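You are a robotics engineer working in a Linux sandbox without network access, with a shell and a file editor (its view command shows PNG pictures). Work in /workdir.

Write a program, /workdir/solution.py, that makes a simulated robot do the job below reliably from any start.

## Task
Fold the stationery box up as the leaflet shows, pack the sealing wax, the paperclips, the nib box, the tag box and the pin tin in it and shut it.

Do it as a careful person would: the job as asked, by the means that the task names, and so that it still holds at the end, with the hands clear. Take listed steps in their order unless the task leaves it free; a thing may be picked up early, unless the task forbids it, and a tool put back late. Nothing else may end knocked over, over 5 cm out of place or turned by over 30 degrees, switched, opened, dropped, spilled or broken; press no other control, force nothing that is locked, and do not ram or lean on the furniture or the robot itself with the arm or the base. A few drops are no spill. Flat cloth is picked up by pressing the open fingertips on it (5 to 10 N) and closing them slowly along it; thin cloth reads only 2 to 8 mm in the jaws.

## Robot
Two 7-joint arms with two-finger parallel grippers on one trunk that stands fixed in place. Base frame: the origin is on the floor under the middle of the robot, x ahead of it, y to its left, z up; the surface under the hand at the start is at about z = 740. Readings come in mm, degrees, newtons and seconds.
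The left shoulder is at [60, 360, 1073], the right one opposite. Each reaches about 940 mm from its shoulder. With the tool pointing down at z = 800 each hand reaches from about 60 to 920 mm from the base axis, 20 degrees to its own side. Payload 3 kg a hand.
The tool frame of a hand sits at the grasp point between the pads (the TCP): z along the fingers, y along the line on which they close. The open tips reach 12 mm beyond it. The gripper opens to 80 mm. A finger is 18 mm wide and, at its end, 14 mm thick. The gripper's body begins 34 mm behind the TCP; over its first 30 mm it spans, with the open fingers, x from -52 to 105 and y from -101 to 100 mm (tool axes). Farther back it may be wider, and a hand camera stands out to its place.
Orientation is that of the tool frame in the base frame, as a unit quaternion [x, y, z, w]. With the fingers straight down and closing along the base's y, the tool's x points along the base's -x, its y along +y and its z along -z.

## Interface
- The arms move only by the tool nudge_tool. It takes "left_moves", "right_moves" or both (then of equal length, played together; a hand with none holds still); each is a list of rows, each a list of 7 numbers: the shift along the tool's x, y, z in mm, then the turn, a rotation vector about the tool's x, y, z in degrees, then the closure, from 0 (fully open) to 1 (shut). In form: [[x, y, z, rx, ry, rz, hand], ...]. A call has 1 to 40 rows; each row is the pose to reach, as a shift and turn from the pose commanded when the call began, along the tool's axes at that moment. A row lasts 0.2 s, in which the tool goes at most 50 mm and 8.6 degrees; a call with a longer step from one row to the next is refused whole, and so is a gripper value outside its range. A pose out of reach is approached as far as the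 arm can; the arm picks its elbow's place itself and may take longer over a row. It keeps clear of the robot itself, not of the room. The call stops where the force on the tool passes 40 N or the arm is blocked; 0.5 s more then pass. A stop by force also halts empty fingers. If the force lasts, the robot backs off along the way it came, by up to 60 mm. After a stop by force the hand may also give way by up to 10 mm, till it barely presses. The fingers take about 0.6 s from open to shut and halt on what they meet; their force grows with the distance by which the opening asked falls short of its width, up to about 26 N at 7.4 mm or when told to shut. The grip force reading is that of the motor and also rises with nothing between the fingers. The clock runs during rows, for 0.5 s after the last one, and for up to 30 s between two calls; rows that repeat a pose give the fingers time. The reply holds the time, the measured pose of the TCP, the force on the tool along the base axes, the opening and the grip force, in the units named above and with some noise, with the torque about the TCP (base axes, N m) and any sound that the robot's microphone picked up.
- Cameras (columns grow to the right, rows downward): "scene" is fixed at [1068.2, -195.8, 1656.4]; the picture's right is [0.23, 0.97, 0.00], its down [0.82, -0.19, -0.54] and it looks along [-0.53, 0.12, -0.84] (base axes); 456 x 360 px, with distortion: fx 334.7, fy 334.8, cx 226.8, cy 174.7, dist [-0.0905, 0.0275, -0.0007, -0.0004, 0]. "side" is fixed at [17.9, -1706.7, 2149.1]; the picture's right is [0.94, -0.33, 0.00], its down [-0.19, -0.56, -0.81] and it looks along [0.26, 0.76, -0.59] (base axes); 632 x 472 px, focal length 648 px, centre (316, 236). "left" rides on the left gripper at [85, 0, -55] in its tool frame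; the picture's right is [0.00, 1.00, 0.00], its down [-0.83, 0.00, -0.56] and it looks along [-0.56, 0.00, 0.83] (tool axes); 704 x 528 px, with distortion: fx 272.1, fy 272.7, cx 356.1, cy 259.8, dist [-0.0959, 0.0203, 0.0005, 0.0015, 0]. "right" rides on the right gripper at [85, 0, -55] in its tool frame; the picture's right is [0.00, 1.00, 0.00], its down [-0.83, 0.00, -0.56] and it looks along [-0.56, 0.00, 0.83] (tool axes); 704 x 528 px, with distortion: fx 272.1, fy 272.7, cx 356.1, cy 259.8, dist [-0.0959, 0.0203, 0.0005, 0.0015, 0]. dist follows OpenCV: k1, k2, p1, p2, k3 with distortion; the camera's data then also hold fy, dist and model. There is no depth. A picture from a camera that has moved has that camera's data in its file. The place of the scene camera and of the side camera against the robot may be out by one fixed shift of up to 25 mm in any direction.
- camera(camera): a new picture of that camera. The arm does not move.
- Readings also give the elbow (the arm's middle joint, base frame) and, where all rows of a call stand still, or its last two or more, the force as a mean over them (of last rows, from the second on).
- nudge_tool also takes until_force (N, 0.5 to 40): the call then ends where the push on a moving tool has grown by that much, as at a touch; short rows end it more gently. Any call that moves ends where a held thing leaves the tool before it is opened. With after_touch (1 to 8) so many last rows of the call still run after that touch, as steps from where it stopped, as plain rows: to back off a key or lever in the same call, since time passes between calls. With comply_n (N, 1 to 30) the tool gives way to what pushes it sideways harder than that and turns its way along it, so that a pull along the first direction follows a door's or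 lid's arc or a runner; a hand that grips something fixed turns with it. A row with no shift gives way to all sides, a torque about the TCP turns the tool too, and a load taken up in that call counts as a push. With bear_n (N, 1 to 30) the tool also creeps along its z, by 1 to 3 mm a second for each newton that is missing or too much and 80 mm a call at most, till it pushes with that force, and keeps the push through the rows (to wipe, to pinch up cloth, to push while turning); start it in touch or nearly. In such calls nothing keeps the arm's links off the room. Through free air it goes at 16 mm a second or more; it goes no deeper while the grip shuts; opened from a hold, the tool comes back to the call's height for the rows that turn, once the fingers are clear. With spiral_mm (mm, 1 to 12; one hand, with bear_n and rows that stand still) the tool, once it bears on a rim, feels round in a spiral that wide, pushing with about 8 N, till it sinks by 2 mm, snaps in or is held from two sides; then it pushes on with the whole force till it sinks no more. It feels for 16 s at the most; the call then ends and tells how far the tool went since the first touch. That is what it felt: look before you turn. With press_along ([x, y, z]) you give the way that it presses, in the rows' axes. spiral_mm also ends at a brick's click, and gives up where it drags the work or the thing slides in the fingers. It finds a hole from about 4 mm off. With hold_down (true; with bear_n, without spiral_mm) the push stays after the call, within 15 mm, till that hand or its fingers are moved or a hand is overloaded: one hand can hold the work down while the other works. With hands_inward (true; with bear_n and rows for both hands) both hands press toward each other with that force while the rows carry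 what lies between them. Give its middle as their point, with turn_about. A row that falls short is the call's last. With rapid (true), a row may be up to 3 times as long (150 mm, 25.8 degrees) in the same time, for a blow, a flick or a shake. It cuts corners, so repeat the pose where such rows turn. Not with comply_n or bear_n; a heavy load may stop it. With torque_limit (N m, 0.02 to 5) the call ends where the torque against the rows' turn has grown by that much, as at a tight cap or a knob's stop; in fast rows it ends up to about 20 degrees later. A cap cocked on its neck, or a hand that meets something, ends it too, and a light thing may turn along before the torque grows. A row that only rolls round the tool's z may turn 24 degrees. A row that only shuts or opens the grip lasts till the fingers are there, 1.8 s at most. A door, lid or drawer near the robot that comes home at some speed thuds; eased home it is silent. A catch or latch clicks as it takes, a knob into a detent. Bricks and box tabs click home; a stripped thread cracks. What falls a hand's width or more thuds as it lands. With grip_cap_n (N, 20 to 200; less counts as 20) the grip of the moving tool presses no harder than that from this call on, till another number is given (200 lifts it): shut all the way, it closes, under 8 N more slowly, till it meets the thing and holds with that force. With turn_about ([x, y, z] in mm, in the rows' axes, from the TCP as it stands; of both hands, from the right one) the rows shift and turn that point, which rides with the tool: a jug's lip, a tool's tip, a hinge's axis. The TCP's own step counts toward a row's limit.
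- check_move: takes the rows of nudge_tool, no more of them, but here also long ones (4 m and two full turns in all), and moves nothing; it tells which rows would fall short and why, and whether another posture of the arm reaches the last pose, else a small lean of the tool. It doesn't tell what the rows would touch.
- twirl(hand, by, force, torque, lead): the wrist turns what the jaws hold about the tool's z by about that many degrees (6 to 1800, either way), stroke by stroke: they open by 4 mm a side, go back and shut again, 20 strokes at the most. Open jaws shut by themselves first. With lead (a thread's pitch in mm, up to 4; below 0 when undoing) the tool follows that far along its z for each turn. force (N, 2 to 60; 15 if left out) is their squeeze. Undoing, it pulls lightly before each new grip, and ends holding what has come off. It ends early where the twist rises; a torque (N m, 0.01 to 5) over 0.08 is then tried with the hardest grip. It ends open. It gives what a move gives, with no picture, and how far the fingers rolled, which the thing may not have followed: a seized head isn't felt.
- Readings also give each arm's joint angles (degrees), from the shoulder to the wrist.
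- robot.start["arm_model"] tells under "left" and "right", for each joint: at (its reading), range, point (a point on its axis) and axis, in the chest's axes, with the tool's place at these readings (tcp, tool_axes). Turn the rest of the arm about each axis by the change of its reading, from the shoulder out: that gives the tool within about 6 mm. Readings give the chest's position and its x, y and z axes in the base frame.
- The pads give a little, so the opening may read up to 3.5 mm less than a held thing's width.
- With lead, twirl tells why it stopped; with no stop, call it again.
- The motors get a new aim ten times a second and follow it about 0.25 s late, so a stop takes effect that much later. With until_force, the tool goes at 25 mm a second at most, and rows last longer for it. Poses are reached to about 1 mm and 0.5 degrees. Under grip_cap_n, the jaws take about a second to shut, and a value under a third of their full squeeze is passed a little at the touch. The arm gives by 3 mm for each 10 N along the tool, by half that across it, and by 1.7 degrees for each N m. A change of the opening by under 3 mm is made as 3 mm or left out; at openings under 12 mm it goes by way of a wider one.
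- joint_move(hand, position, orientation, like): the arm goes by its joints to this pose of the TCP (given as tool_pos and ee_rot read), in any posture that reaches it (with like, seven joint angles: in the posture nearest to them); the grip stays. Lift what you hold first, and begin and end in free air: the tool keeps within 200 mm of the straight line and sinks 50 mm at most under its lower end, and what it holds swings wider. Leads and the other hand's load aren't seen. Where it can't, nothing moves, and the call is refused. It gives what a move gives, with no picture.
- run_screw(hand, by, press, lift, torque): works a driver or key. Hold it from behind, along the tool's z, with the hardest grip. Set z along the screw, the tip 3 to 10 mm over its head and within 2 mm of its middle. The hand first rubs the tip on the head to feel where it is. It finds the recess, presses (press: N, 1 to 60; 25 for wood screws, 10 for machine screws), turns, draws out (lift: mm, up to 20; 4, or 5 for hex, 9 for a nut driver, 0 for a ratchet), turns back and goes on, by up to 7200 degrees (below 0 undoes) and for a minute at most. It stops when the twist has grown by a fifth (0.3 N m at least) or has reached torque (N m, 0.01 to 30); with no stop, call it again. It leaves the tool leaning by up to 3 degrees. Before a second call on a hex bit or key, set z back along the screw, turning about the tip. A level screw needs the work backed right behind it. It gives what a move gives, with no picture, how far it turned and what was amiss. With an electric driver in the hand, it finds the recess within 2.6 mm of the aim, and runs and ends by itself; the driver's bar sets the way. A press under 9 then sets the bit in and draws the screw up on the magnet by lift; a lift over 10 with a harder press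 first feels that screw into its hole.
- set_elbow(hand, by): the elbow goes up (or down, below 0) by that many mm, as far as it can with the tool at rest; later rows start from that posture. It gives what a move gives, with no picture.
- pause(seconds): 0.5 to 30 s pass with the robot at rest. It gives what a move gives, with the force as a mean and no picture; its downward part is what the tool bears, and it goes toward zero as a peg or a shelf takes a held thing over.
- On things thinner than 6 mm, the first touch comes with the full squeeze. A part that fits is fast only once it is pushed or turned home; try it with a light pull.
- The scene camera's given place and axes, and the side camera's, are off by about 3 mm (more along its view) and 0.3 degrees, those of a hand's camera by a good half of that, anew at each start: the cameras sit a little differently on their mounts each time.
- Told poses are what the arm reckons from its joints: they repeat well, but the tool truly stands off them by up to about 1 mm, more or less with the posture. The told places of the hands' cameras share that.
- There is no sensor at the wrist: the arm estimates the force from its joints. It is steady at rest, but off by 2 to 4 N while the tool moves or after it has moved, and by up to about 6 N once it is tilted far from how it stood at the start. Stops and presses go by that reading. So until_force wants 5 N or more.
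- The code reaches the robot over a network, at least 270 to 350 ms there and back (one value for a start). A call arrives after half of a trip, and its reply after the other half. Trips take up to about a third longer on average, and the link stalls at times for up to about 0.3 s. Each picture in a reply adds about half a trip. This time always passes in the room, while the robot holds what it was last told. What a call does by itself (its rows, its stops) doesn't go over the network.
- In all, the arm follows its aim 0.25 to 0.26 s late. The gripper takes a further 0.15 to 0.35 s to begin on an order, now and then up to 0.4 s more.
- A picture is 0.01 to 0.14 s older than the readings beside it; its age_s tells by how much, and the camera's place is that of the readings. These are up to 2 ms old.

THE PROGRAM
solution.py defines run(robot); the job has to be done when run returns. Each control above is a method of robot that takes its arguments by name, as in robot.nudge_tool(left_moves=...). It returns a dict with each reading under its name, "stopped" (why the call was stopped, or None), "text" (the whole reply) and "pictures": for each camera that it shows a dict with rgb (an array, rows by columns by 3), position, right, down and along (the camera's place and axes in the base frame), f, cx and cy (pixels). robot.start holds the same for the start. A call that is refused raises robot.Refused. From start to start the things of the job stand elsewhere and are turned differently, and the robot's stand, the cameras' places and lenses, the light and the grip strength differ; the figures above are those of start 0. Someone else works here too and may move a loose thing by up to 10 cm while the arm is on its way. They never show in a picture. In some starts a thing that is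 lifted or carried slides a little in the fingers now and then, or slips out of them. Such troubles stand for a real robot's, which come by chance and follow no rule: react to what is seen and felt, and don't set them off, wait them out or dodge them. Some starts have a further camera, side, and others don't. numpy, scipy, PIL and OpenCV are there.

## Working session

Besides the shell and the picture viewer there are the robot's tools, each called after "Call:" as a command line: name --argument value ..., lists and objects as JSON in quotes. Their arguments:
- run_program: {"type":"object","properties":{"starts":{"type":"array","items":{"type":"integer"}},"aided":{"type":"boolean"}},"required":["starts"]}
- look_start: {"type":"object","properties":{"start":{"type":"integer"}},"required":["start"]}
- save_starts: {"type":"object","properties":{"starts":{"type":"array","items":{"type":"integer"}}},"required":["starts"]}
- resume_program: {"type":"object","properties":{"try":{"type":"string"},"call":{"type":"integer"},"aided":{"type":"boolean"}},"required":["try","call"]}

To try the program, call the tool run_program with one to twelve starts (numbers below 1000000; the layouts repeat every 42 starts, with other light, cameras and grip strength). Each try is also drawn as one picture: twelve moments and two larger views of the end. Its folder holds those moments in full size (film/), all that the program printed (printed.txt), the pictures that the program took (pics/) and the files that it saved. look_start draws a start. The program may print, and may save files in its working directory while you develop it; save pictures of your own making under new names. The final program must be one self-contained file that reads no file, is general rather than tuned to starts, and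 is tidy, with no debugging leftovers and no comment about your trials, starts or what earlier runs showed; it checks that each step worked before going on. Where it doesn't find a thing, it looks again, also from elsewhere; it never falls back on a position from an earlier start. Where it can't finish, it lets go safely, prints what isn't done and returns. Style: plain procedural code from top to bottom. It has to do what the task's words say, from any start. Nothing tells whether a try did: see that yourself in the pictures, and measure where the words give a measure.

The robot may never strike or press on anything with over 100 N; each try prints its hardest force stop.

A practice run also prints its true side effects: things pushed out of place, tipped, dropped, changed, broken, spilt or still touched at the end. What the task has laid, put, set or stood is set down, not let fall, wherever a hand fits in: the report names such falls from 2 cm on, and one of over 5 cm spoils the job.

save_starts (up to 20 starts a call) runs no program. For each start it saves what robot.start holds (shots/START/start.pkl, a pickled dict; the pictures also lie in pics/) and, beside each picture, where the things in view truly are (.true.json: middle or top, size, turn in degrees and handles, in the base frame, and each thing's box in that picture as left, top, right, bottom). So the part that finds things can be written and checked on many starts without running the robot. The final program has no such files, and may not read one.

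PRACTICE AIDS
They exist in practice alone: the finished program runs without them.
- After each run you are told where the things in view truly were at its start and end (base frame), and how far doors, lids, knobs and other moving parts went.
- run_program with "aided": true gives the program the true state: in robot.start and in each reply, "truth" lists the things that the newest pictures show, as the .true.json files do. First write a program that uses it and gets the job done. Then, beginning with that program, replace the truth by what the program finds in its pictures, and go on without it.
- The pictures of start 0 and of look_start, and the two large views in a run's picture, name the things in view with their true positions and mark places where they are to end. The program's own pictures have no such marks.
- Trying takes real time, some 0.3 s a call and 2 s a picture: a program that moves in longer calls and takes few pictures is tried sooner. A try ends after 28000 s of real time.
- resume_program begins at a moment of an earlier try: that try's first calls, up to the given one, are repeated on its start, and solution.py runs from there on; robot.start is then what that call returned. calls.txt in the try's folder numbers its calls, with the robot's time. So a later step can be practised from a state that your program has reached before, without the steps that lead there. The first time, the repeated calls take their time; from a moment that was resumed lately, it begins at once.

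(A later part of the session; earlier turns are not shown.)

View /workdir/pics/m0.png

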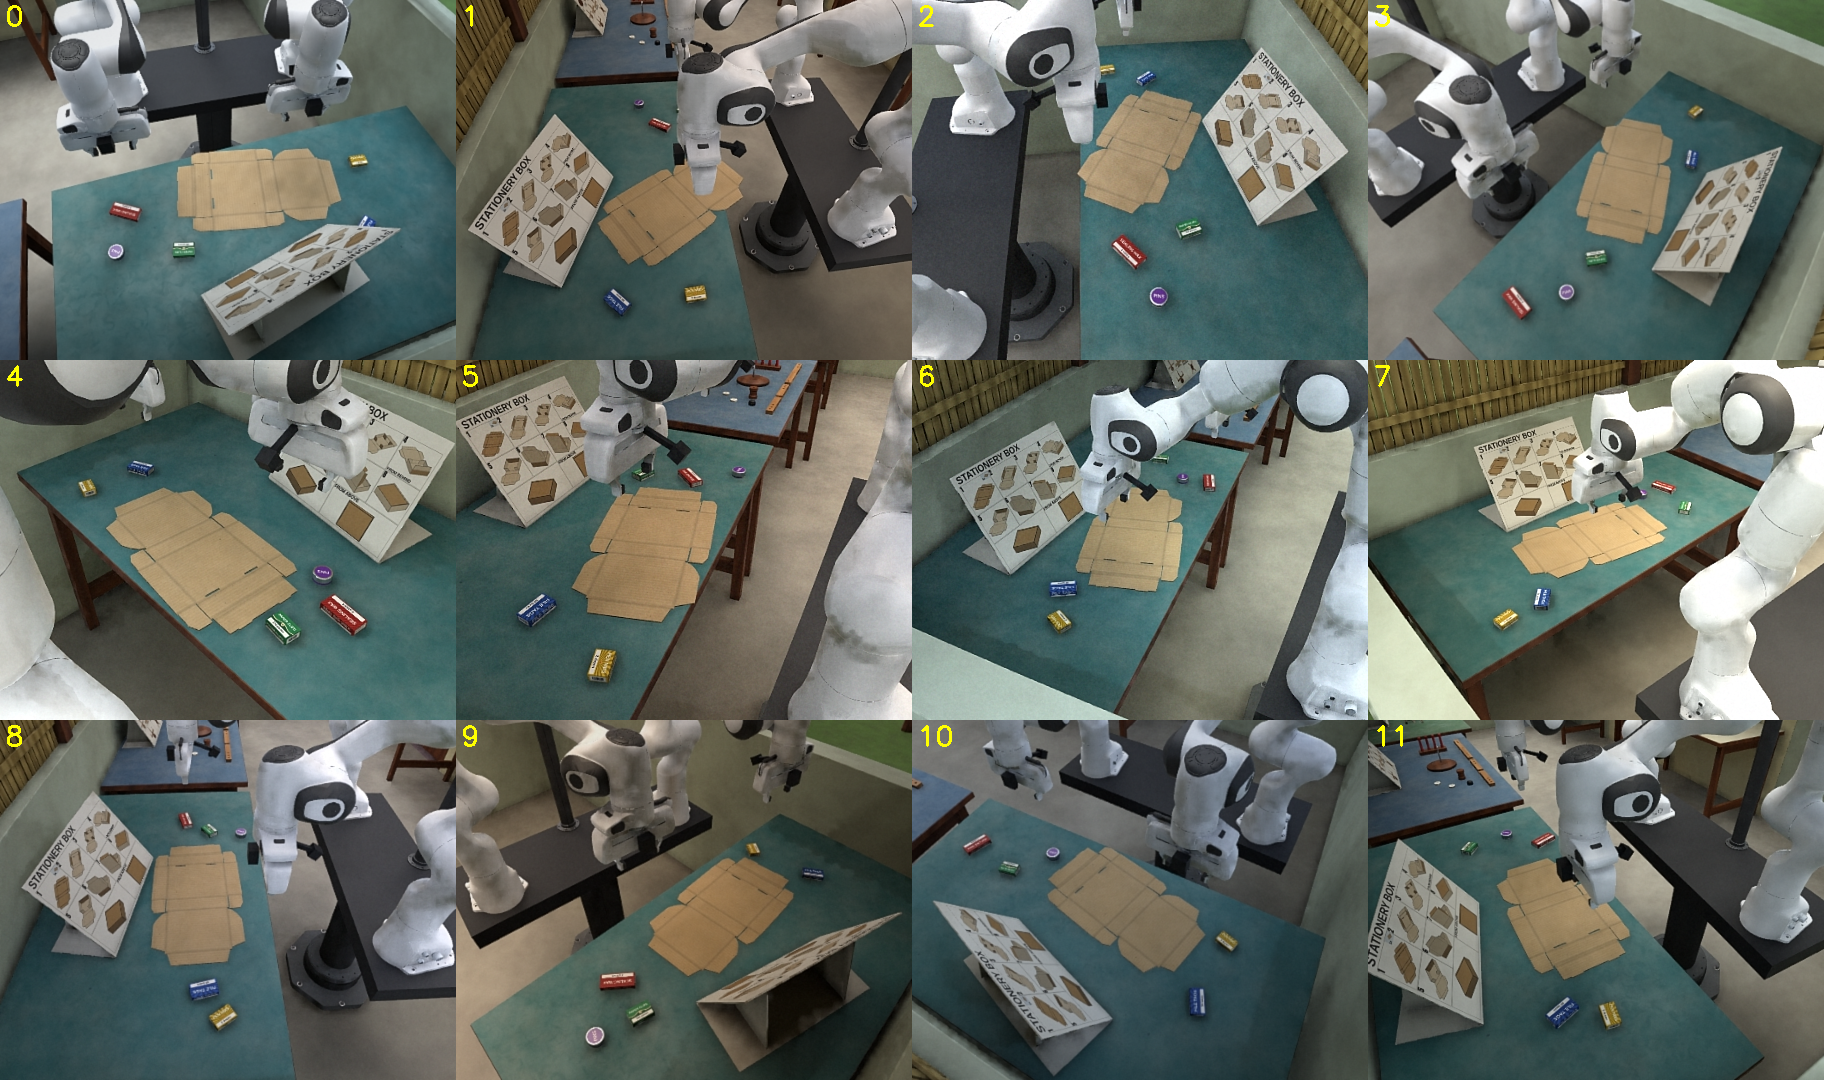

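```bash
cd /workdir; cat > solution.py <<'E'
import numpy as np, cv2
from scipy.spatial.transform import Rotation as Rot
def pose(r,h): return np.array(r[h+'_tool_pos'],float), Rot.from_quat(r[h+'_ee_rot']).as_matrix()
def run(robot):
    r=robot.start
    def go(h,p,R,g=0):
        nonlocal r
        p0,R0=pose(r,h)
        d=R0.T@(np.array(p)-p0); w=Rot.from_matrix(R0.T@R).as_rotvec(degrees=True)
        n=int(max(1,np.ceil(np.linalg.norm(d)/40),np.ceil(np.linalg.norm(w)/7)))
        rows=[[*(d*k/n),*(w*k/n),g] for k in range(1,n+1)]
        r=robot.nudge_tool(**{h+'_moves':[[float(x) for x in q] for q in rows]})
        print(r['text']); print(list(r), list(r['pictures']))
    D=np.diag([-1.,1,-1])
    Ry=lambda a: Rot.from_euler('y',a,degrees=True).as_matrix()
    Rz=lambda a: Rot.from_euler('z',a,degrees=True).as_matrix()
    go('left',[700,130,1010],Ry(-15)@D)
    go('left',[760,150,990],Ry(-15)@D)
    go('left',[760,30,990],Ry(-15)@D)
    go('left',[600,160,900],Ry(25)@D)
    go('left',[570,-30,900],Ry(25)@D)
    go('left',[570,40,960],Ry(25)@D)
    go('left',[570,40,960],Ry(25)@D,1)
    r=robot.camera(camera='left'); print(r['text'],list(r))
E
```

```text
(no output)
```

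Call:
run_program --starts '[0]' --aided true

```text
start 0: the program ran to its end; ended at 13 s after 8 calls; force stops 0; side effects: none; picture: runs/004_start0/film.png
truly, at the start (base frame, mm): stationery box middle [556.0, -35.0, 741.0], turned -8.0 degrees; sealing wax middle [571.0, -381.0, 749.0], turned -118.0 degrees; stationery box inside top [556.0, -33.0, 743.0], turned -8.0 degrees; paperclips middle [728.0, -227.0, 750.0], turned -100.0 degrees; nib box middle [554.0, 385.0, 749.0], turned 87.0 degrees; tag box middle [782.0, 302.0, 749.0], turned -51.0 degrees; pin tin middle [695.0, -416.0, 750.0], turned -120.0 degrees; stationery box lid middle [586.0, 169.0, 741.0], turned to 0.0 degrees (shut 90.0, open 0.0); stationery box back wall middle [571.0, 70.0, 741.0], turned to -0.0 degrees (shut 90.0, open 0.0); stationery box left lid wing middle [477.0, 188.0, 741.0], turned to 0.0 degrees (shut 90.0, open 0.0); stationery box left back ear middle [452.0, 87.0, 741.0], turned to 0.0 degrees (shut 90.0, open 0.0); stationery box inner wall middle [532.0, -193.0, 741.0], turned to 0.0 degrees (shut 90.0, open 0.0); stationery box lid flap middle [599.0, 264.0, 741.0], turned to 0.0 degrees (shut 90.0, open 0.0); stationery box wall top middle [536.0, -166.0, 741.0], turned to -0.0 degrees (shut 90.0, open 0.0); stationery box right lid wing middle [695.0, 156.0, 741.0], turned to 0.0 degrees (shut 90.0, open 0.0); stationery box right back ear middle [690.0, 52.0, 741.0], turned to 0.0 degrees (shut 90.0, open 0.0)
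truly, at the end (base frame, mm): stationery box middle [556.0, -35.0, 741.0], turned -8.0 degrees; sealing wax middle [571.0, -381.0, 749.0], turned -118.0 degrees; stationery box inside top [556.0, -33.0, 743.0], turned -8.0 degrees; paperclips middle [728.0, -227.0, 750.0], turned -100.0 degrees; nib box middle [554.0, 385.0, 749.0], turned 87.0 degrees; tag box middle [782.0, 302.0, 749.0], turned -51.0 degrees; pin tin middle [695.0, -416.0, 750.0], turned -120.0 degrees; stationery box back wall middle [571.0, 70.0, 741.0], turned to -0.0 degrees (shut 90.0, open 0.0); stationery box right back ear middle [690.0, 52.0, 741.0], turned to 0.0 degrees (shut 90.0, open 0.0); stationery box left back ear middle [452.0, 87.0, 741.0], turned to 0.0 degrees (shut 90.0, open 0.0); stationery box lid middle [586.0, 169.0, 741.0], turned to 0.0 degrees (shut 90.0, open 0.0); stationery box right side middle [675.0, -52.0, 741.0], turned to 0.0 degrees (shut 90.0, open 0.0); stationery box left side middle [436.0, -17.0, 741.0], turned to 0.0 degrees (shut 90.0, open 0.0); stationery box right lid wing middle [695.0, 156.0, 741.0], turned to 0.0 degrees (shut 90.0, open 0.0); stationery box left lid wing middle [477.0, 188.0, 741.0], turned to 0.0 degrees (shut 90.0, open 0.0); stationery box front wall middle [540.0, -139.0, 741.0], turned to -0.0 degrees (shut 90.0, open 0.0)
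truly, parts that move: stationery box lid turns from 90 (shut) to 0 (open) degrees: 0 at the start, 0 to 0 on the way, 0 at the end; stationery box back wall turns from 90 (shut) to 0 (open) degrees: -0 at the start, -0 to -0 on the way, -0 at the end; stationery box left lid wing turns from 90 (shut) to 0 (open) degrees: 0 at the start, 0 to 0 on the way, 0 at the end; stationery box left back ear turns from 90 (shut) to 0 (open) degrees: 0 at the start, 0 to 0 on the way, 0 at the end; stationery box inner wall turns from 90 (shut) to 0 (open) degrees: 0 at the start, 0 to 0 on the way, 0 at the end; stationery box lid flap turns from 90 (shut) to 0 (open) degrees: 0 at the start, 0 to 0 on the way, 0 at the end; stationery box wall top turns from 90 (shut) to 0 (open) degrees: -0 at the start, -0 to -0 on the way, -0 at the end; stationery box right lid wing turns from 90 (shut) to 0 (open) degrees: 0 at the start, 0 to 0 on the way, 0 at the end
rip_force', 'right_joint angles', 'right_elbow', "left joints allow a turn about the tool's z of", 'chest position', 'chest axes', 'truth', 'pictures'] []
t: 10.4
left_tool_pos: [570.9, 40.5, 959.6]
left_ee_rot: [-0.001, 0.976, 0.001, -0.219]
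left_force: [0.9, -1.1, -0.4]
left_moment: [0.21, -0.08, 0.11]
left_grip_width: 80.0
left_grip_force: 0.0
left_joint angles: [19.3, 29.7, 10.9, 91.8, 6.9, 81.2, 27.5]
left_elbow: [269.1, 269.8, 1306.9]
right_tool_pos: [529.4, -345.1, 1000.5]
right_ee_rot: [0.0, 1.0, 0.0, 0.0]
right_force: [0.7, -0.1, 0.2]
right_moment: [0.16, 0.06, -0.17]
right_grip_width: 80.0
right_grip_force: 0.1
right_joint angles: [1.5, -8.0, 0.3, 139.1, 0.1, 48.9, 1.8]
right_elbow: [97.1, -359.0, 1397.1]
left joints allow a turn about the tool's z of: [270.0, -100.0]
chest position: [0.2, -0.0, 1073.0]
chest axes: [[1.0, 0.0, -0.0002], [0.0, 1.0, 0.0001], [0.0002, -0.0001, 1.0]]
['stopped', 'text', 't', 'left_tool_pos', 'left_ee_rot', 'left_force', 'left_moment', 'left_grip_width', 'left_grip_force', 'left_joint angles', 'left_elbow', 'right_tool_pos', 'right_ee_rot', 'right_force', 'right_moment', 'right_grip_width', 'right_grip_force', 'right_joint angles', 'right_elbow', "left joints allow a turn about the tool's z of", 'chest position', 'chest axes', 'truth', 'pictures'] []
t: 12.1
left_tool_pos: [569.9, 39.4, 960.4]
left_ee_rot: [0.0, 0.977, 0.001, -0.215]
left_force: [2.2, -0.9, 0.1]
left_moment: [0.12, 0.08, 0.13]
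left_grip_width: 0.0
left_grip_force: 20.6
left_joint angles: [19.5, 29.3, 10.9, 92.3, 6.8, 80.6, 27.6]
left_elbow: [266.9, 270.0, 1309.0]
right_tool_pos: [529.4, -344.9, 1000.6]
right_ee_rot: [0.0, 1.0, 0.0, 0.0]
right_force: [0.6, 0.5, 0.7]
right_moment: [0.1, 0.09, -0.19]
right_grip_width: 80.0
right_grip_force: 0.0
right_joint angles: [1.5, -8.0, 0.4, 139.1, 0.1, 48.9, 1.8]
right_elbow: [97.9, -359.1, 1397.0]
left joints allow a turn about the tool's z of: [270.0, -100.0]
chest position: [-0.0, 0.1, 1073.0]
chest axes: [[1.0, 0.0, 0.0], [0.0, 1.0, 0.0], [0.0, 0.0, 1.0]]
['stopped', 'text', 't', 'left_tool_pos', 'left_ee_rot', 'left_force', 'left_moment', 'left_grip_width', 'left_grip_force', 'left_joint angles', 'left_elbow', 'right_tool_pos', 'right_ee_rot', 'right_force', 'right_moment', 'right_grip_width', 'right_grip_force', 'right_joint angles', 'right_elbow', "left joints allow a turn about the tool's z of", 'chest position', 'chest axes', 'truth', 'pictures'] []
taken ['stopped', 'text', 'taken', 'truth', 'pictures']
```

```bash
cd /workdir; cat > solution.py <<'E'
import numpy as np, cv2, json
from scipy.spatial.transform import Rotation as Rot
def pose(r,h): return np.array(r[h+'_tool_pos'],float), Rot.from_quat(r[h+'_ee_rot']).as_matrix()
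def run(robot):
    r=robot.start
    def go(h,p,R,g=0):
        nonlocal r
        p0,R0=pose(r,h)
        d=R0.T@(np.array(p)-p0); w=Rot.from_matrix(R0.T@R).as_rotvec(degrees=True)
        n=int(max(1,np.ceil(np.linalg.norm(d)/40),np.ceil(np.linalg.norm(w)/7)))
        rows=[[*(d*k/n),*(w*k/n),g] for k in range(1,n+1)]
        rows+=[rows[-1]]*2
        r=robot.nudge_tool(**{h+'_moves':[[float(x) for x in q] for q in rows]})
        c=robot.camera(camera=h)
        json.dump(c['truth'],open(f'truth_{r["t"]}.json','w'))
    D=np.diag([-1.,1,-1])
    Ry=lambda a: Rot.from_euler('y',a,degrees=True).as_matrix()
    Rz=lambda a: Rot.from_euler('z',a,degrees=True).as_matrix()
    go('left',[700,130,1010],Ry(-15)@D)
    go('left',[770,130,990],Ry(-15)@D)
    go('left',[770,10,990],Ry(-15)@D)
    go('left',[600,160,900],Ry(25)@D)
    go('left',[570,-30,900],Ry(25)@D)
    go('left',[570,40,960],Ry(25)@D)
    go('left',[570,40,960],Ry(25)@D,1)
E
```

```text
(no output)
```

Call:
run_program --starts '[0]' --aided true

```text
start 0: the program ran to its end; ended at 19 s after 14 calls; force stops 0; side effects: none; picture: runs/005_start0/film.png
truly, at the start (base frame, mm): stationery box middle [556.0, -35.0, 741.0], turned -8.0 degrees; sealing wax middle [571.0, -381.0, 749.0], turned -118.0 degrees; stationery box inside top [556.0, -33.0, 743.0], turned -8.0 degrees; paperclips middle [728.0, -227.0, 750.0], turned -100.0 degrees; nib box middle [554.0, 385.0, 749.0], turned 87.0 degrees; tag box middle [782.0, 302.0, 749.0], turned -51.0 degrees; pin tin middle [695.0, -416.0, 750.0], turned -120.0 degrees; stationery box lid middle [586.0, 169.0, 741.0], turned to 0.0 degrees (shut 90.0, open 0.0); stationery box back wall middle [571.0, 70.0, 741.0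], turned to -0.0 degrees (shut 90.0, open 0.0); stationery box left lid wing middle [477.0, 188.0, 741.0], turned to 0.0 degrees (shut 90.0, open 0.0); stationery box left back ear middle [452.0, 87.0, 741.0], turned to 0.0 degrees (shut 90.0, open 0.0); stationery box inner wall middle [532.0, -193.0, 741.0], turned to 0.0 degrees (shut 90.0, open 0.0); stationery box lid flap middle [599.0, 264.0, 741.0], turned to 0.0 degrees (shut 90.0, open 0.0); stationery box wall top middle [536.0, -166.0, 741.0], turned to -0.0 degrees (shut 90.0, open 0.0); stationery box right lid wing middle [695.0, 156.0, 741.0], turned to 0.0 degrees (shut 90.0, open 0.0); stationery box right back ear middle [690.0, 52.0, 741.0], turned to 0.0 degrees (shut 90.0, open 0.0)
truly, at the end (base frame, mm): stationery box middle [556.0, -35.0, 741.0], turned -8.0 degrees; sealing wax middle [571.0, -381.0, 749.0], turned -118.0 degrees; stationery box inside top [556.0, -33.0, 743.0], turned -8.0 degrees; paperclips middle [728.0, -227.0, 750.0], turned -100.0 degrees; nib box middle [554.0, 385.0, 749.0], turned 87.0 degrees; tag box middle [782.0, 302.0, 749.0], turned -51.0 degrees; pin tin middle [695.0, -416.0, 750.0], turned -120.0 degrees; stationery box back wall middle [571.0, 70.0, 741.0], turned to -0.0 degrees (shut 90.0, open 0.0); stationery box right back ear middle [690.0, 52.0, 741.0], turned to 0.0 degrees (shut 90.0, open 0.0); stationery box left back ear middle [452.0, 87.0, 741.0], turned to 0.0 degrees (shut 90.0, open 0.0); stationery box lid middle [586.0, 169.0, 741.0], turned to 0.0 degrees (shut 90.0, open 0.0); stationery box right side middle [675.0, -52.0, 741.0], turned to 0.0 degrees (shut 90.0, open 0.0); stationery box left side middle [436.0, -17.0, 741.0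], turned to 0.0 degrees (shut 90.0, open 0.0); stationery box right lid wing middle [695.0, 156.0, 741.0], turned to 0.0 degrees (shut 90.0, open 0.0); stationery box left lid wing middle [477.0, 188.0, 741.0], turned to 0.0 degrees (shut 90.0, open 0.0); stationery box front wall middle [540.0, -139.0, 741.0], turned to -0.0 degrees (shut 90.0, open 0.0)
truly, parts that move: stationery box lid turns from 90 (shut) to 0 (open) degrees: 0 at the start, 0 to 0 on the way, 0 at the end; stationery box back wall turns from 90 (shut) to 0 (open) degrees: -0 at the start, -0 to -0 on the way, -0 at the end; stationery box left lid wing turns from 90 (shut) to 0 (open) degrees: 0 at the start, 0 to 0 on the way, 0 at the end; stationery box left back ear turns from 90 (shut) to 0 (open) degrees: 0 at the start, 0 to 0 on the way, 0 at the end; stationery box inner wall turns from 90 (shut) to 0 (open) degrees: 0 at the start, 0 to 0 on the way, 0 at the end; stationery box lid flap turns from 90 (shut) to 0 (open) degrees: 0 at the start, 0 to 0 on the way, 0 at the end; stationery box wall top turns from 90 (shut) to 0 (open) degrees: -0 at the start, -0 to -0 on the way, -0 at the end; stationery box right lid wing turns from 90 (shut) to 0 (open) degrees: 0 at the start, 0 to 0 on the way, 0 at the end
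```

```bash
cd /workdir; ls runs/*/ runs/005*/pics; cat runs/005*/calls.txt | cut -c1-200
```

```text
runs/004_start0/:
calls.txt
film
film.png
pics
printed.txt
solution.py

runs/005_start0/:
calls.txt
film
film.png
pics
printed.txt
solution.py
truth_10.3.json
truth_13.2.json
truth_15.7.json
truth_18.3.json
truth_2.0.json
truth_4.3.json
truth_7.0.json

runs/005_start0/pics:
000_left.json
000_left.png
000_right.json
000_right.png
000_scene.json
000_scene.png
000_side.json
000_side.png
002_left.json
002_left.png
004_left.json
004_left.png
007_left.json
007_left.png
009_left.json
009_left.png
012_left.json
012_left.png
014_left.json
014_left.png
017_left.json
017_left.png
1 2.0 s nudge_tool
2 2.4 s camera
3 4.3 s nudge_tool
4 4.7 s camera
5 7.0 s nudge_tool
6 7.4 s camera
7 10.3 s nudge_tool
8 10.7 s camera
9 13.2 s nudge_tool
10 13.6 s camera
11 15.7 s nudge_tool
12 16.1 s camera
13 18.3 s nudge_tool
14 18.7 s camera
```

```bash
cd /workdir; python3 -c "
import cv2,numpy as np
a=[cv2.imread(f'runs/005_start0/pics/{n}_left.png')[::-1,::-1] for n in ['004','007']]
cv2.imwrite('pics/a.png',np.vstack([cv2.resize(x[60:528,:],None,fx=2,fy=2,interpolation=cv2.INTER_CUBIC) for x in a]))
a=[cv2.imread(f'runs/005_start0/pics/{n}_left.png') for n in ['009','012','014','017']]
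cv2.imwrite('pics/b.png',np.vstack([np.hstack(a[:2]),np.hstack(a[2:])]))
"
```

```text
(no output)
```

View /workdir/pics/a.png

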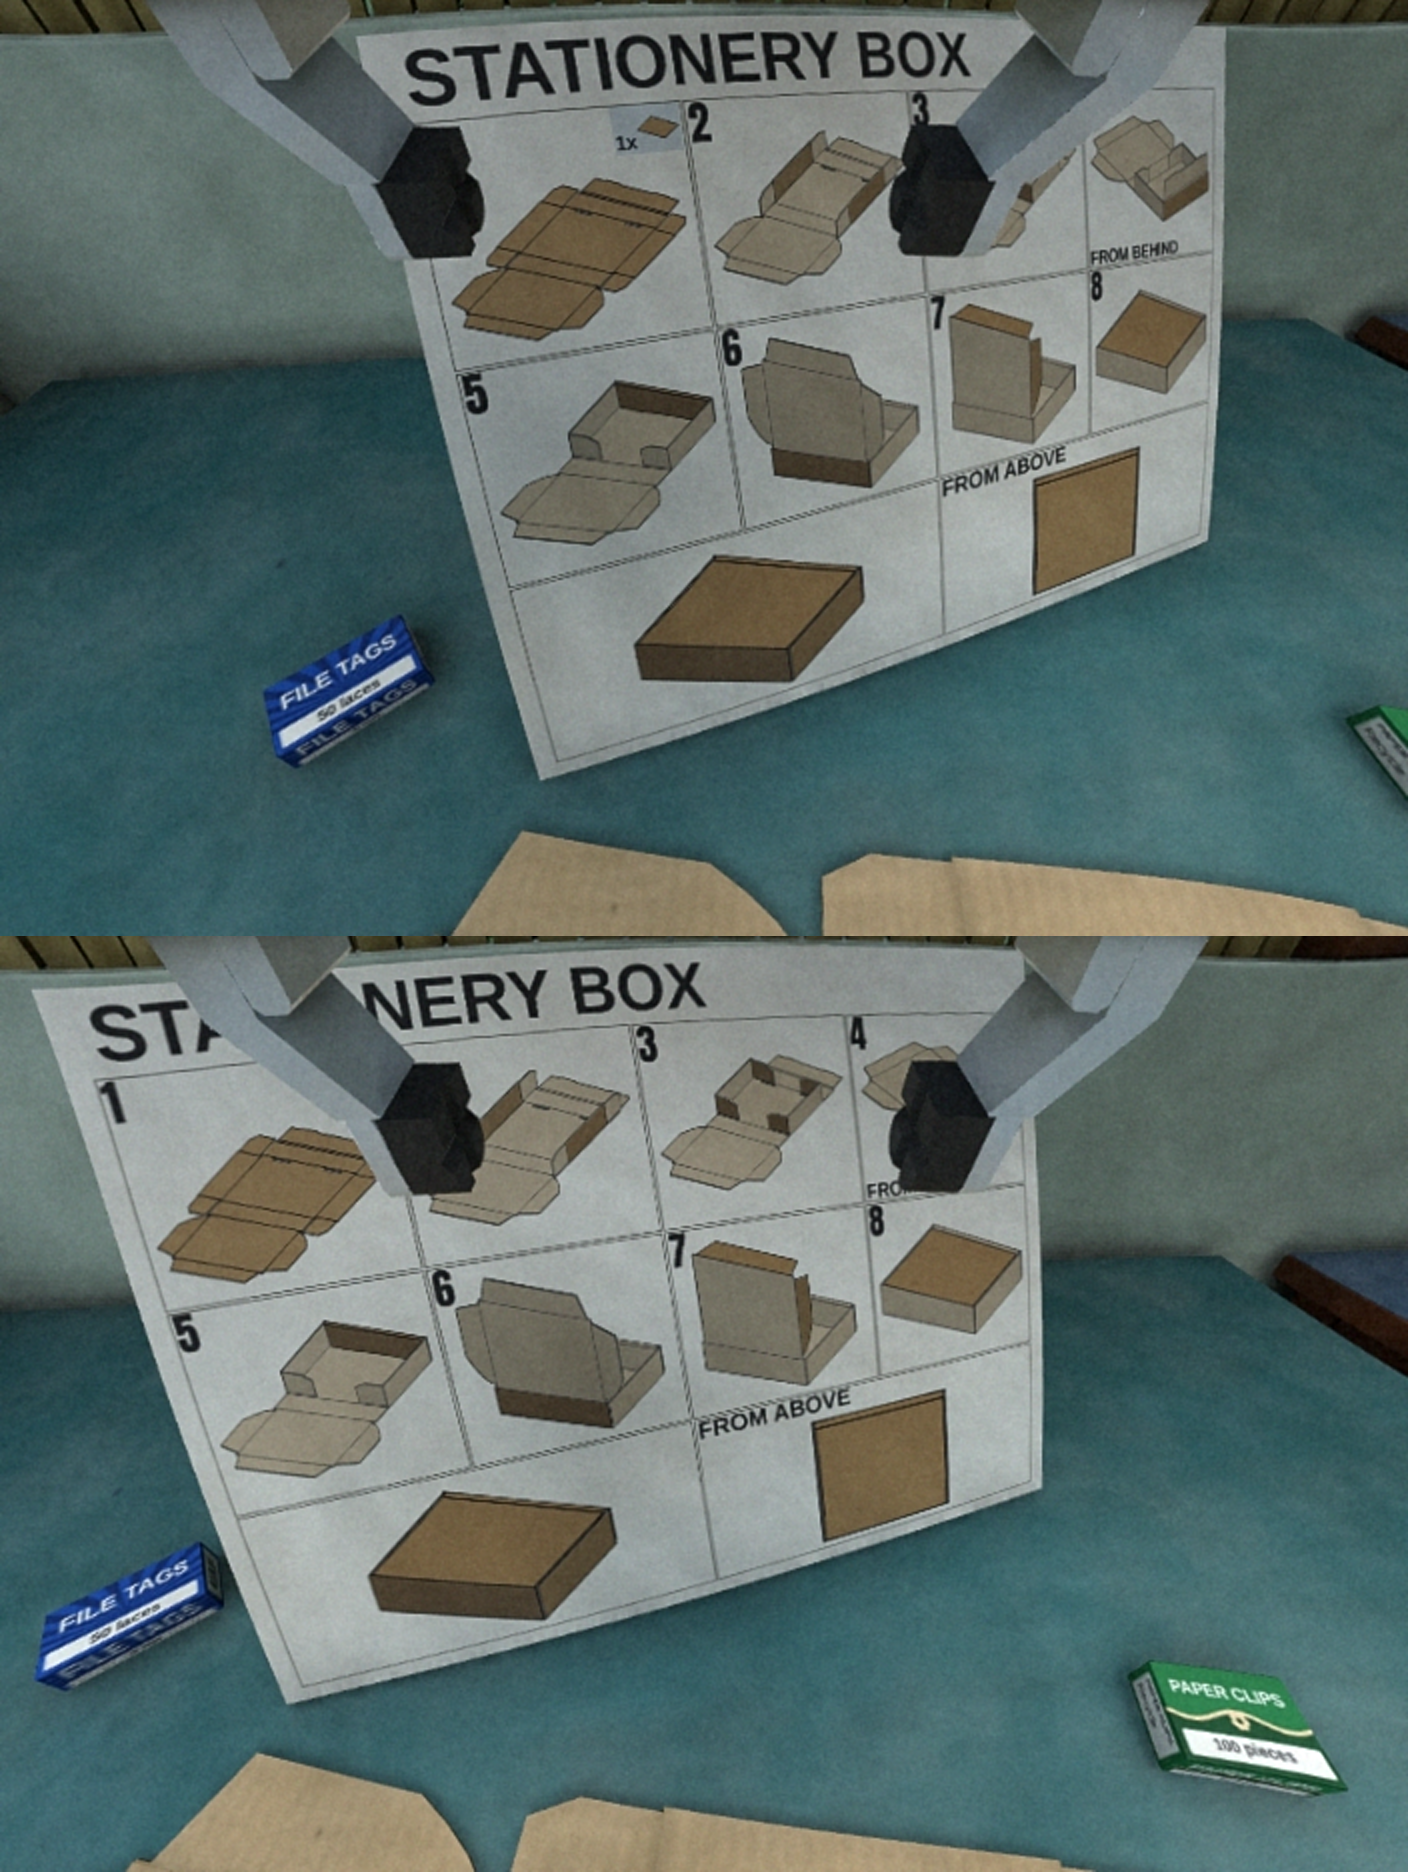

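View /workdir/pics/b.png

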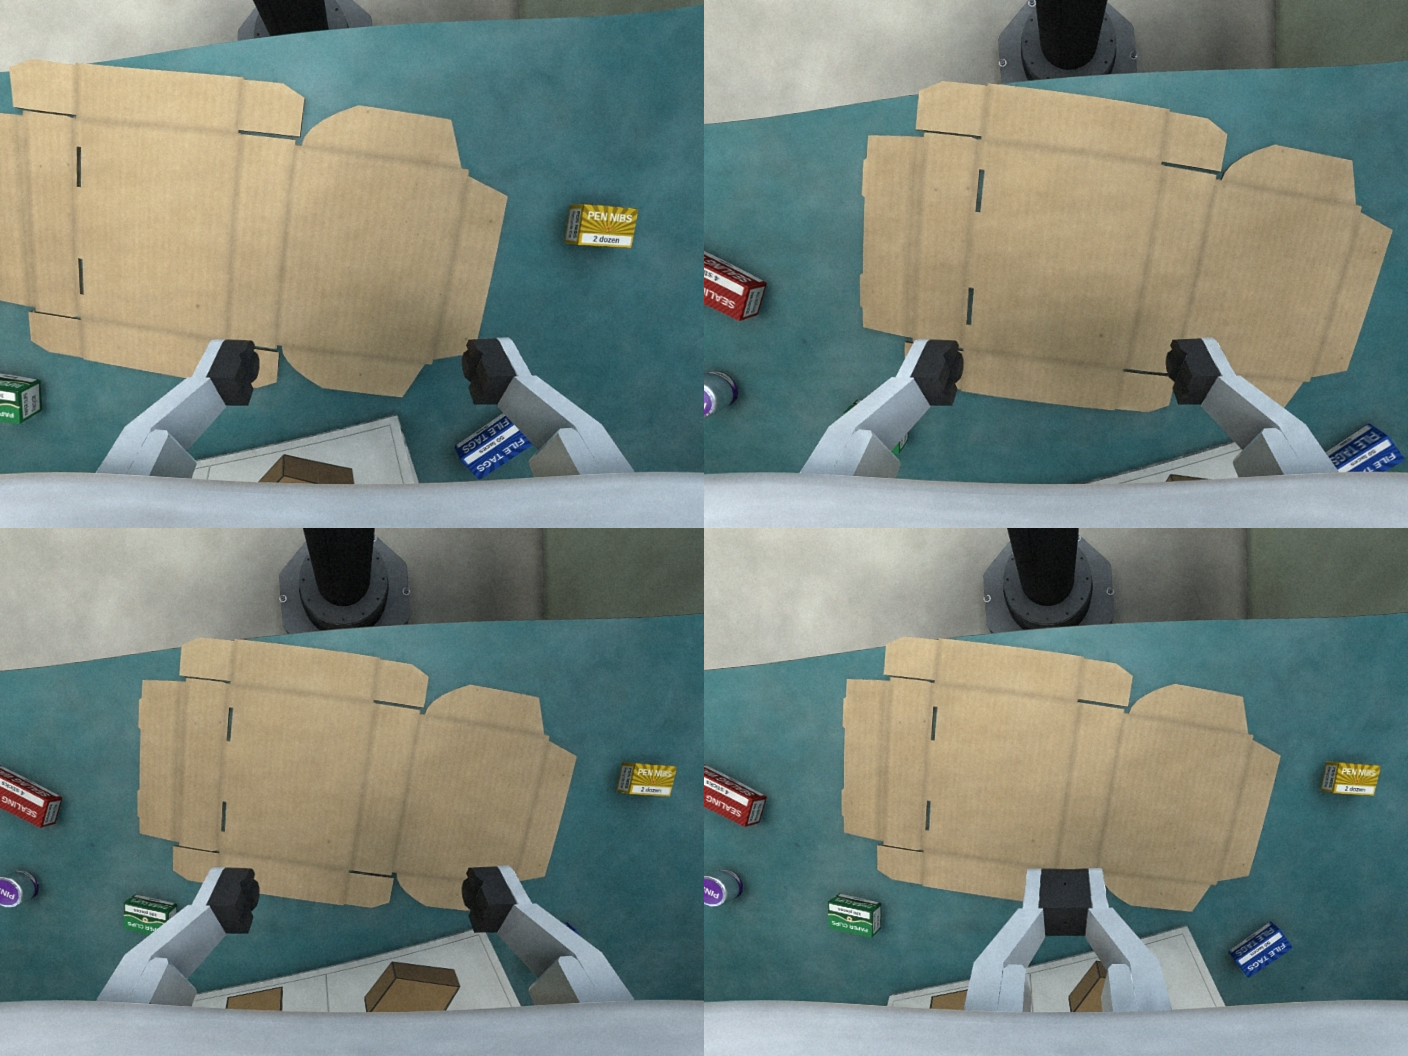

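```bash
cd /workdir; cat > geo.py <<'E'
import json,glob,numpy as np,cv2,collections
A=collections.defaultdict(lambda:collections.defaultdict(list))
for s in range(46):
    T={}
    for f in glob.glob(f'shots/{s}/pics/*.true.json'):
        for t in json.load(open(f))['things']: T[t['name']]=t
    b=T['stationery box']; c=np.array(b['centre'])
    ax=[t for n,t in T.items() if n in('stationery box lid','stationery box back wall')]
    far=[t for n,t in T.items() if n in('stationery box lid',)]
    yaw=np.radians(b['yaw'])
    if far:
        d=np.array(far[0]['centre'])-c; yaw=np.arctan2(d[1],d[0])-np.pi/2
    R=np.array([[np.cos(yaw),-np.sin(yaw),0],[np.sin(yaw),np.cos(yaw),0],[0,0,1]])
    for n,t in T.items():
        if 'pivot' in t:
            for k in('centre','pivot'): A[n][k].append(R.T@(np.array(t[k])-c))
            A[n]['axis'].append(R.T@np.array(t['axis']))
            if 'handles' in t: A[n]['h'].append(R.T@(np.array(t['handles'][0])-c))
for n in A: print(n[15:].ljust(16),len(A[n]['axis']),{k:np.round(np.mean(v,0),1).tolist() for k,v in A[n].items()})
def proj(cam,P):
    d=P-np.array(cam['position']); x=d@np.array(cam['right']);y=d@np.array(cam['down']);z=d@np.array(cam['along'])
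    x=x/z;y=y/z
    k1,k2,p1,p2,k3=cam.get('dist',[0]*5); r2=x*x+y*y; f=1+k1*r2+k2*r2**2
    return (x*f+2*p1*x*y+p2*(r2+2*x*x))*cam['f']+cam['cx'],(y*f+p1*(r2+2*y*y)+2*p2*x*y)*cam.get('fy',cam['f'])+cam['cy']
yaw=np.radians(-8.4);c=np.array([555.7,-34.7,742.8]);S=2.6
v,u=np.meshgrid(np.arange(-200*S,350*S)/S,np.arange(-170*S,170*S)/S)
P=c+u[...,None]*np.array([np.cos(yaw),np.sin(yaw),0])+v[...,None]*np.array([-np.sin(yaw),np.cos(yaw),0])
cam=json.load(open('runs/005_start0/pics/017_left.json'));im=cv2.imread('runs/005_start0/pics/017_left.png')
mx,my=proj(cam,P);o=cv2.remap(im,mx.astype('f4'),my.astype('f4'),cv2.INTER_CUBIC)
for k in range(-200,350,50): cv2.line(o,(int((k+200)*S),0),(int((k+200)*S),15),(0,0,255));cv2.putText(o,str(k),(int((k+200)*S),28),0,.5,(0,0,255))
for k in range(-150,170,50): cv2.line(o,(0,int((k+170)*S)),(15,int((k+170)*S)),(0,0,255));cv2.putText(o,str(k),(16,int((k+170)*S)),0,.5,(0,0,255))
cv2.imwrite('pics/a.png',o)
E
python3 geo.py
```

```text
lid              42 {'centre': [0.0, 206.3, 0.0], 'pivot': [-0.1, 129.5, 0.0], 'axis': [1.0, 0.0, 0.0]}
back wall        36 {'centre': [-0.0, 105.7, 0.0], 'pivot': [-0.1, 81.6, 0.0], 'axis': [1.0, 0.0, 0.0]}
left lid wing    36 {'centre': [-110.4, 209.3, 0.0], 'pivot': [-92.1, 206.3, 0.0], 'axis': [-0.0, 1.0, 0.0], 'h': [-123.9, 220.3, 0.0]}
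left back ear    27 {'centre': [-120.4, 105.1, 0.0], 'pivot': [-121.3, 78.1, 0.0], 'axis': [1.0, 0.0, 0.0], 'h': [-110.8, 125.6, 0.0]}
inner wall       33 {'centre': [0.1, -160.0, 0.0], 'pivot': [-0.0, -136.4, 0.0], 'axis': [-1.0, -0.0, 0.0], 'h': [0.1, -175.7, 0.0]}
lid flap         40 {'centre': [-0.0, 302.3, 0.0], 'pivot': [-0.0, 282.7, 0.0], 'axis': [1.0, 0.0, 0.0], 'h': [-0.0, 314.7, 0.0]}
wall top         32 {'centre': [0.1, -133.2, 0.0], 'pivot': [0.1, -129.7, 0.0], 'axis': [-1.0, -0.0, 0.0]}
right lid wing   35 {'centre': [110.4, 209.3, 0.0], 'pivot': [91.9, 206.3, 0.0], 'axis': [0.0, -1.0, 0.0], 'h': [123.9, 220.5, 0.0]}
right back ear   24 {'centre': [120.5, 105.3, 0.0], 'pivot': [121.3, 78.1, 0.0], 'axis': [1.0, 0.0, 0.0], 'h': [116.1, 125.7, 0.0]}
right side       13 {'centre': [120.7, 0.1, 0.0], 'pivot': [96.4, 0.1, 0.0], 'axis': [0.0, -1.0, 0.0]}
right front ear  20 {'centre': [120.6, -107.3, 0.0], 'pivot': [121.3, -78.1, 0.0], 'axis': [-1.0, -0.0, 0.0], 'h': [116.2, -130.2, 0.0]}
front wall       26 {'centre': [0.2, -105.8, 0.0], 'pivot': [0.1, -81.6, 0.0], 'axis': [-1.0, -0.0, 0.0]}
left front ear   28 {'centre': [-120.4, -107.5, 0.0], 'pivot': [-121.1, -78.2, 0.0], 'axis': [-1.0, -0.0, 0.0], 'h': [-110.8, -130.2, 0.0]}
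left side        20 {'centre': [-120.8, -0.1, 0.0], 'pivot': [-96.6, 0.0, 0.0], 'axis': [-0.0, 1.0, 0.0]}
```

View /workdir/pics/a.png

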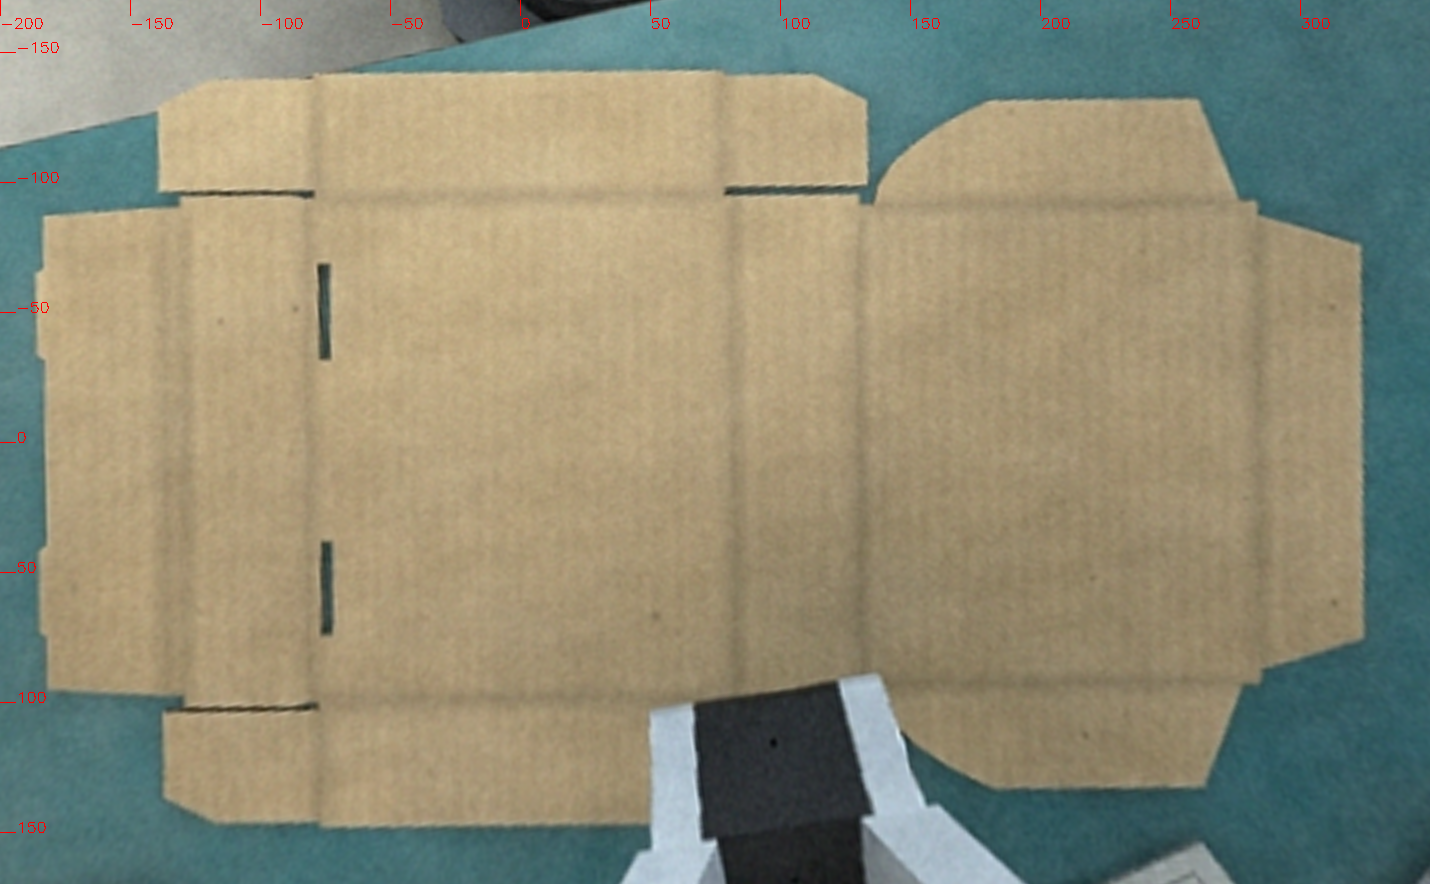

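```bash
cd /workdir; pip list 2>/dev/null | head -40
cat > solution.py <<'E'
import numpy as np, cv2, json
from scipy.spatial.transform import Rotation as Rot
def pose(r,h): return np.array(r[h+'_tool_pos'],float), Rot.from_quat(r[h+'_ee_rot']).as_matrix()
def run(robot):
    r=robot.start
    def go(h,p,R,g=0):
        nonlocal r
        p0,R0=pose(r,h)
        d=R0.T@(np.array(p)-p0); w=Rot.from_matrix(R0.T@R).as_rotvec(degrees=True)
        n=int(max(1,np.ceil(np.linalg.norm(d)/40),np.ceil(np.linalg.norm(w)/7)))
        rows=[[*(d*k/n),*(w*k/n),g] for k in range(1,n+1)]
        rows+=[rows[-1]]*2
        r=robot.nudge_tool(**{h+'_moves':[[float(x) for x in q] for q in rows]})
        print(h,r['stopped'],r[h+'_tool_pos'],r[h+'_ee_rot'],r[h+'_joint angles'])
    D=np.diag([-1.,1,-1])
    Ry=lambda a: Rot.from_euler('y',a,degrees=True).as_matrix()
    Rz=lambda a: Rot.from_euler('z',a,degrees=True).as_matrix()
    go('right',[550,-120,1000],Rz(90)@Ry(-56)@D)
    go('left',[550,60,940],D,1)
    robot.camera(camera='right')
    go('left',[550,60,940],Rz(-90)@D,1)
    robot.camera(camera='right')
    go('left',[550,10,925],Rz(-90)@D,0.5)
    go('left',[550,60,940],Rz(-90)@D,0.5)
    go('left',[550,60,940],Rz(0)@D,0.5)
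    go('left',[550,20,925],Rz(90)@D,0.5)
    robot.camera(camera='right')
    go('left',[550,20,925],Rz(90)@D,1)
    robot.camera(camera='right')
E
```

```text
(no output)
```

Call:
run_program --starts '[0]'

```text
start 0: the program ran to its end; ended at 25 s after 12 calls; force stops 0; side effects: none; picture: runs/006_start0/film.png
truly, at the start (base frame, mm): stationery box middle [556.0, -35.0, 741.0], turned -8.0 degrees; sealing wax middle [571.0, -381.0, 749.0], turned -118.0 degrees; stationery box inside top [556.0, -33.0, 743.0], turned -8.0 degrees; paperclips middle [728.0, -227.0, 750.0], turned -100.0 degrees; nib box middle [554.0, 385.0, 749.0], turned 87.0 degrees; tag box middle [782.0, 302.0, 749.0], turned -51.0 degrees; pin tin middle [695.0, -416.0, 750.0], turned -120.0 degrees; stationery box lid middle [586.0, 169.0, 741.0], turned to 0.0 degrees (shut 90.0, open 0.0); stationery box back wall middle [571.0, 70.0, 741.0], turned to -0.0 degrees (shut 90.0, open 0.0); stationery box left lid wing middle [477.0, 188.0, 741.0], turned to 0.0 degrees (shut 90.0, open 0.0); stationery box left back ear middle [452.0, 87.0, 741.0], turned to 0.0 degrees (shut 90.0, open 0.0); stationery box inner wall middle [532.0, -193.0, 741.0], turned to 0.0 degrees (shut 90.0, open 0.0); stationery box lid flap middle [599.0, 264.0, 741.0], turned to 0.0 degrees (shut 90.0, open 0.0); stationery box wall top middle [536.0, -166.0, 741.0], turned to -0.0 degrees (shut 90.0, open 0.0); stationery box right lid wing middle [695.0, 156.0, 741.0], turned to 0.0 degrees (shut 90.0, open 0.0); stationery box right back ear middle [690.0, 52.0, 741.0], turned to 0.0 degrees (shut 90.0, open 0.0)
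truly, at the end (base frame, mm): stationery box middle [556.0, -35.0, 741.0], turned -8.0 degrees; sealing wax middle [571.0, -381.0, 749.0], turned -118.0 degrees; stationery box inside top [556.0, -33.0, 743.0], turned -8.0 degrees; paperclips middle [728.0, -227.0, 750.0], turned -100.0 degrees; nib box middle [554.0, 385.0, 749.0], turned 87.0 degrees; tag box middle [782.0, 302.0, 749.0], turned -51.0 degrees; pin tin middle [695.0, -416.0, 750.0], turned -120.0 degrees; stationery box back wall middle [571.0, 70.0, 741.0], turned to -0.0 degrees (shut 90.0, open 0.0); stationery box left back ear middle [452.0, 87.0, 741.0], turned to 0.0 degrees (shut 90.0, open 0.0); stationery box left side middle [436.0, -17.0, 741.0], turned to 0.0 degrees (shut 90.0, open 0.0); stationery box right back ear middle [690.0, 52.0, 741.0], turned to 0.0 degrees (shut 90.0, open 0.0); stationery box right side middle [675.0, -52.0, 741.0], turned to 0.0 degrees (shut 90.0, open 0.0); stationery box lid middle [586.0, 169.0, 741.0], turned to 0.0 degrees (shut 90.0, open 0.0); stationery box front wall middle [540.0, -139.0, 741.0], turned to -0.0 degrees (shut 90.0, open 0.0); stationery box left lid wing middle [477.0, 188.0, 741.0], turned to 0.0 degrees (shut 90.0, open 0.0); stationery box wall top middle [536.0, -166.0, 741.0], turned to -0.0 degrees (shut 90.0, open 0.0)
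truly, parts that move: stationery box lid turns from 90 (shut) to 0 (open) degrees: 0 at the start, 0 to 0 on the way, 0 at the end; stationery box back wall turns from 90 (shut) to 0 (open) degrees: -0 at the start, -0 to -0 on the way, -0 at the end; stationery box left lid wing turns from 90 (shut) to 0 (open) degrees: 0 at the start, 0 to 0 on the way, 0 at the end; stationery box left back ear turns from 90 (shut) to 0 (open) degrees: 0 at the start, 0 to 0 on the way, 0 at the end; stationery box inner wall turns from 90 (shut) to 0 (open) degrees: 0 at the start, 0 to 0 on the way, 0 at the end; stationery box lid flap turns from 90 (shut) to 0 (open) degrees: 0 at the start, 0 to 0 on the way, 0 at the end; stationery box wall top turns from 90 (shut) to 0 (open) degrees: -0 at the start, -0 to -0 on the way, -0 at the end; stationery box right lid wing turns from 90 (shut) to 0 (open) degrees: 0 at the start, 0 to 0 on the way, 0 at the end
right None [549.9, -119.9, 1000.2] [0.625, -0.625, -0.331, -0.331] [21.4, 4.5, -8.3, 131.9, 73.1, 58.0, -127.4]
left None [549.9, 59.4, 939.5] [0.0, 1.0, 0.001, 0.002] [24.1, 14.1, 7.7, 121.1, -2.9, 44.9, 33.6]
left None [550.1, 60.3, 940.7] [0.707, 0.707, -0.002, -0.001] [13.6, 14.7, 18.3, 120.7, -6.0, 45.6, -54.5]
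left None [550.2, 10.2, 924.8] [0.706, 0.708, 0.0, 0.001] [17.6, 20.5, 18.7, 115.2, -8.9, 45.5, -48.4]
left None [550.3, 60.1, 940.0] [0.706, 0.708, -0.001, 0.002] [13.4, 14.7, 18.5, 121.0, -6.4, 45.1, -54.1]
left None [550.3, 60.0, 940.1] [0.002, 1.0, 0.003, -0.002] [23.5, 14.3, 8.2, 120.6, -3.0, 45.7, 33.4]
left None [549.5, 20.2, 925.3] [-0.707, 0.708, 0.0, -0.001] [53.4, 19.6, -19.4, 116.6, 9.2, 45.2, 118.4]
left None [549.9, 20.1, 924.8] [-0.706, 0.708, 0.0, -0.001] [53.3, 19.7, -19.3, 116.5, 9.3, 45.2, 118.3]
```

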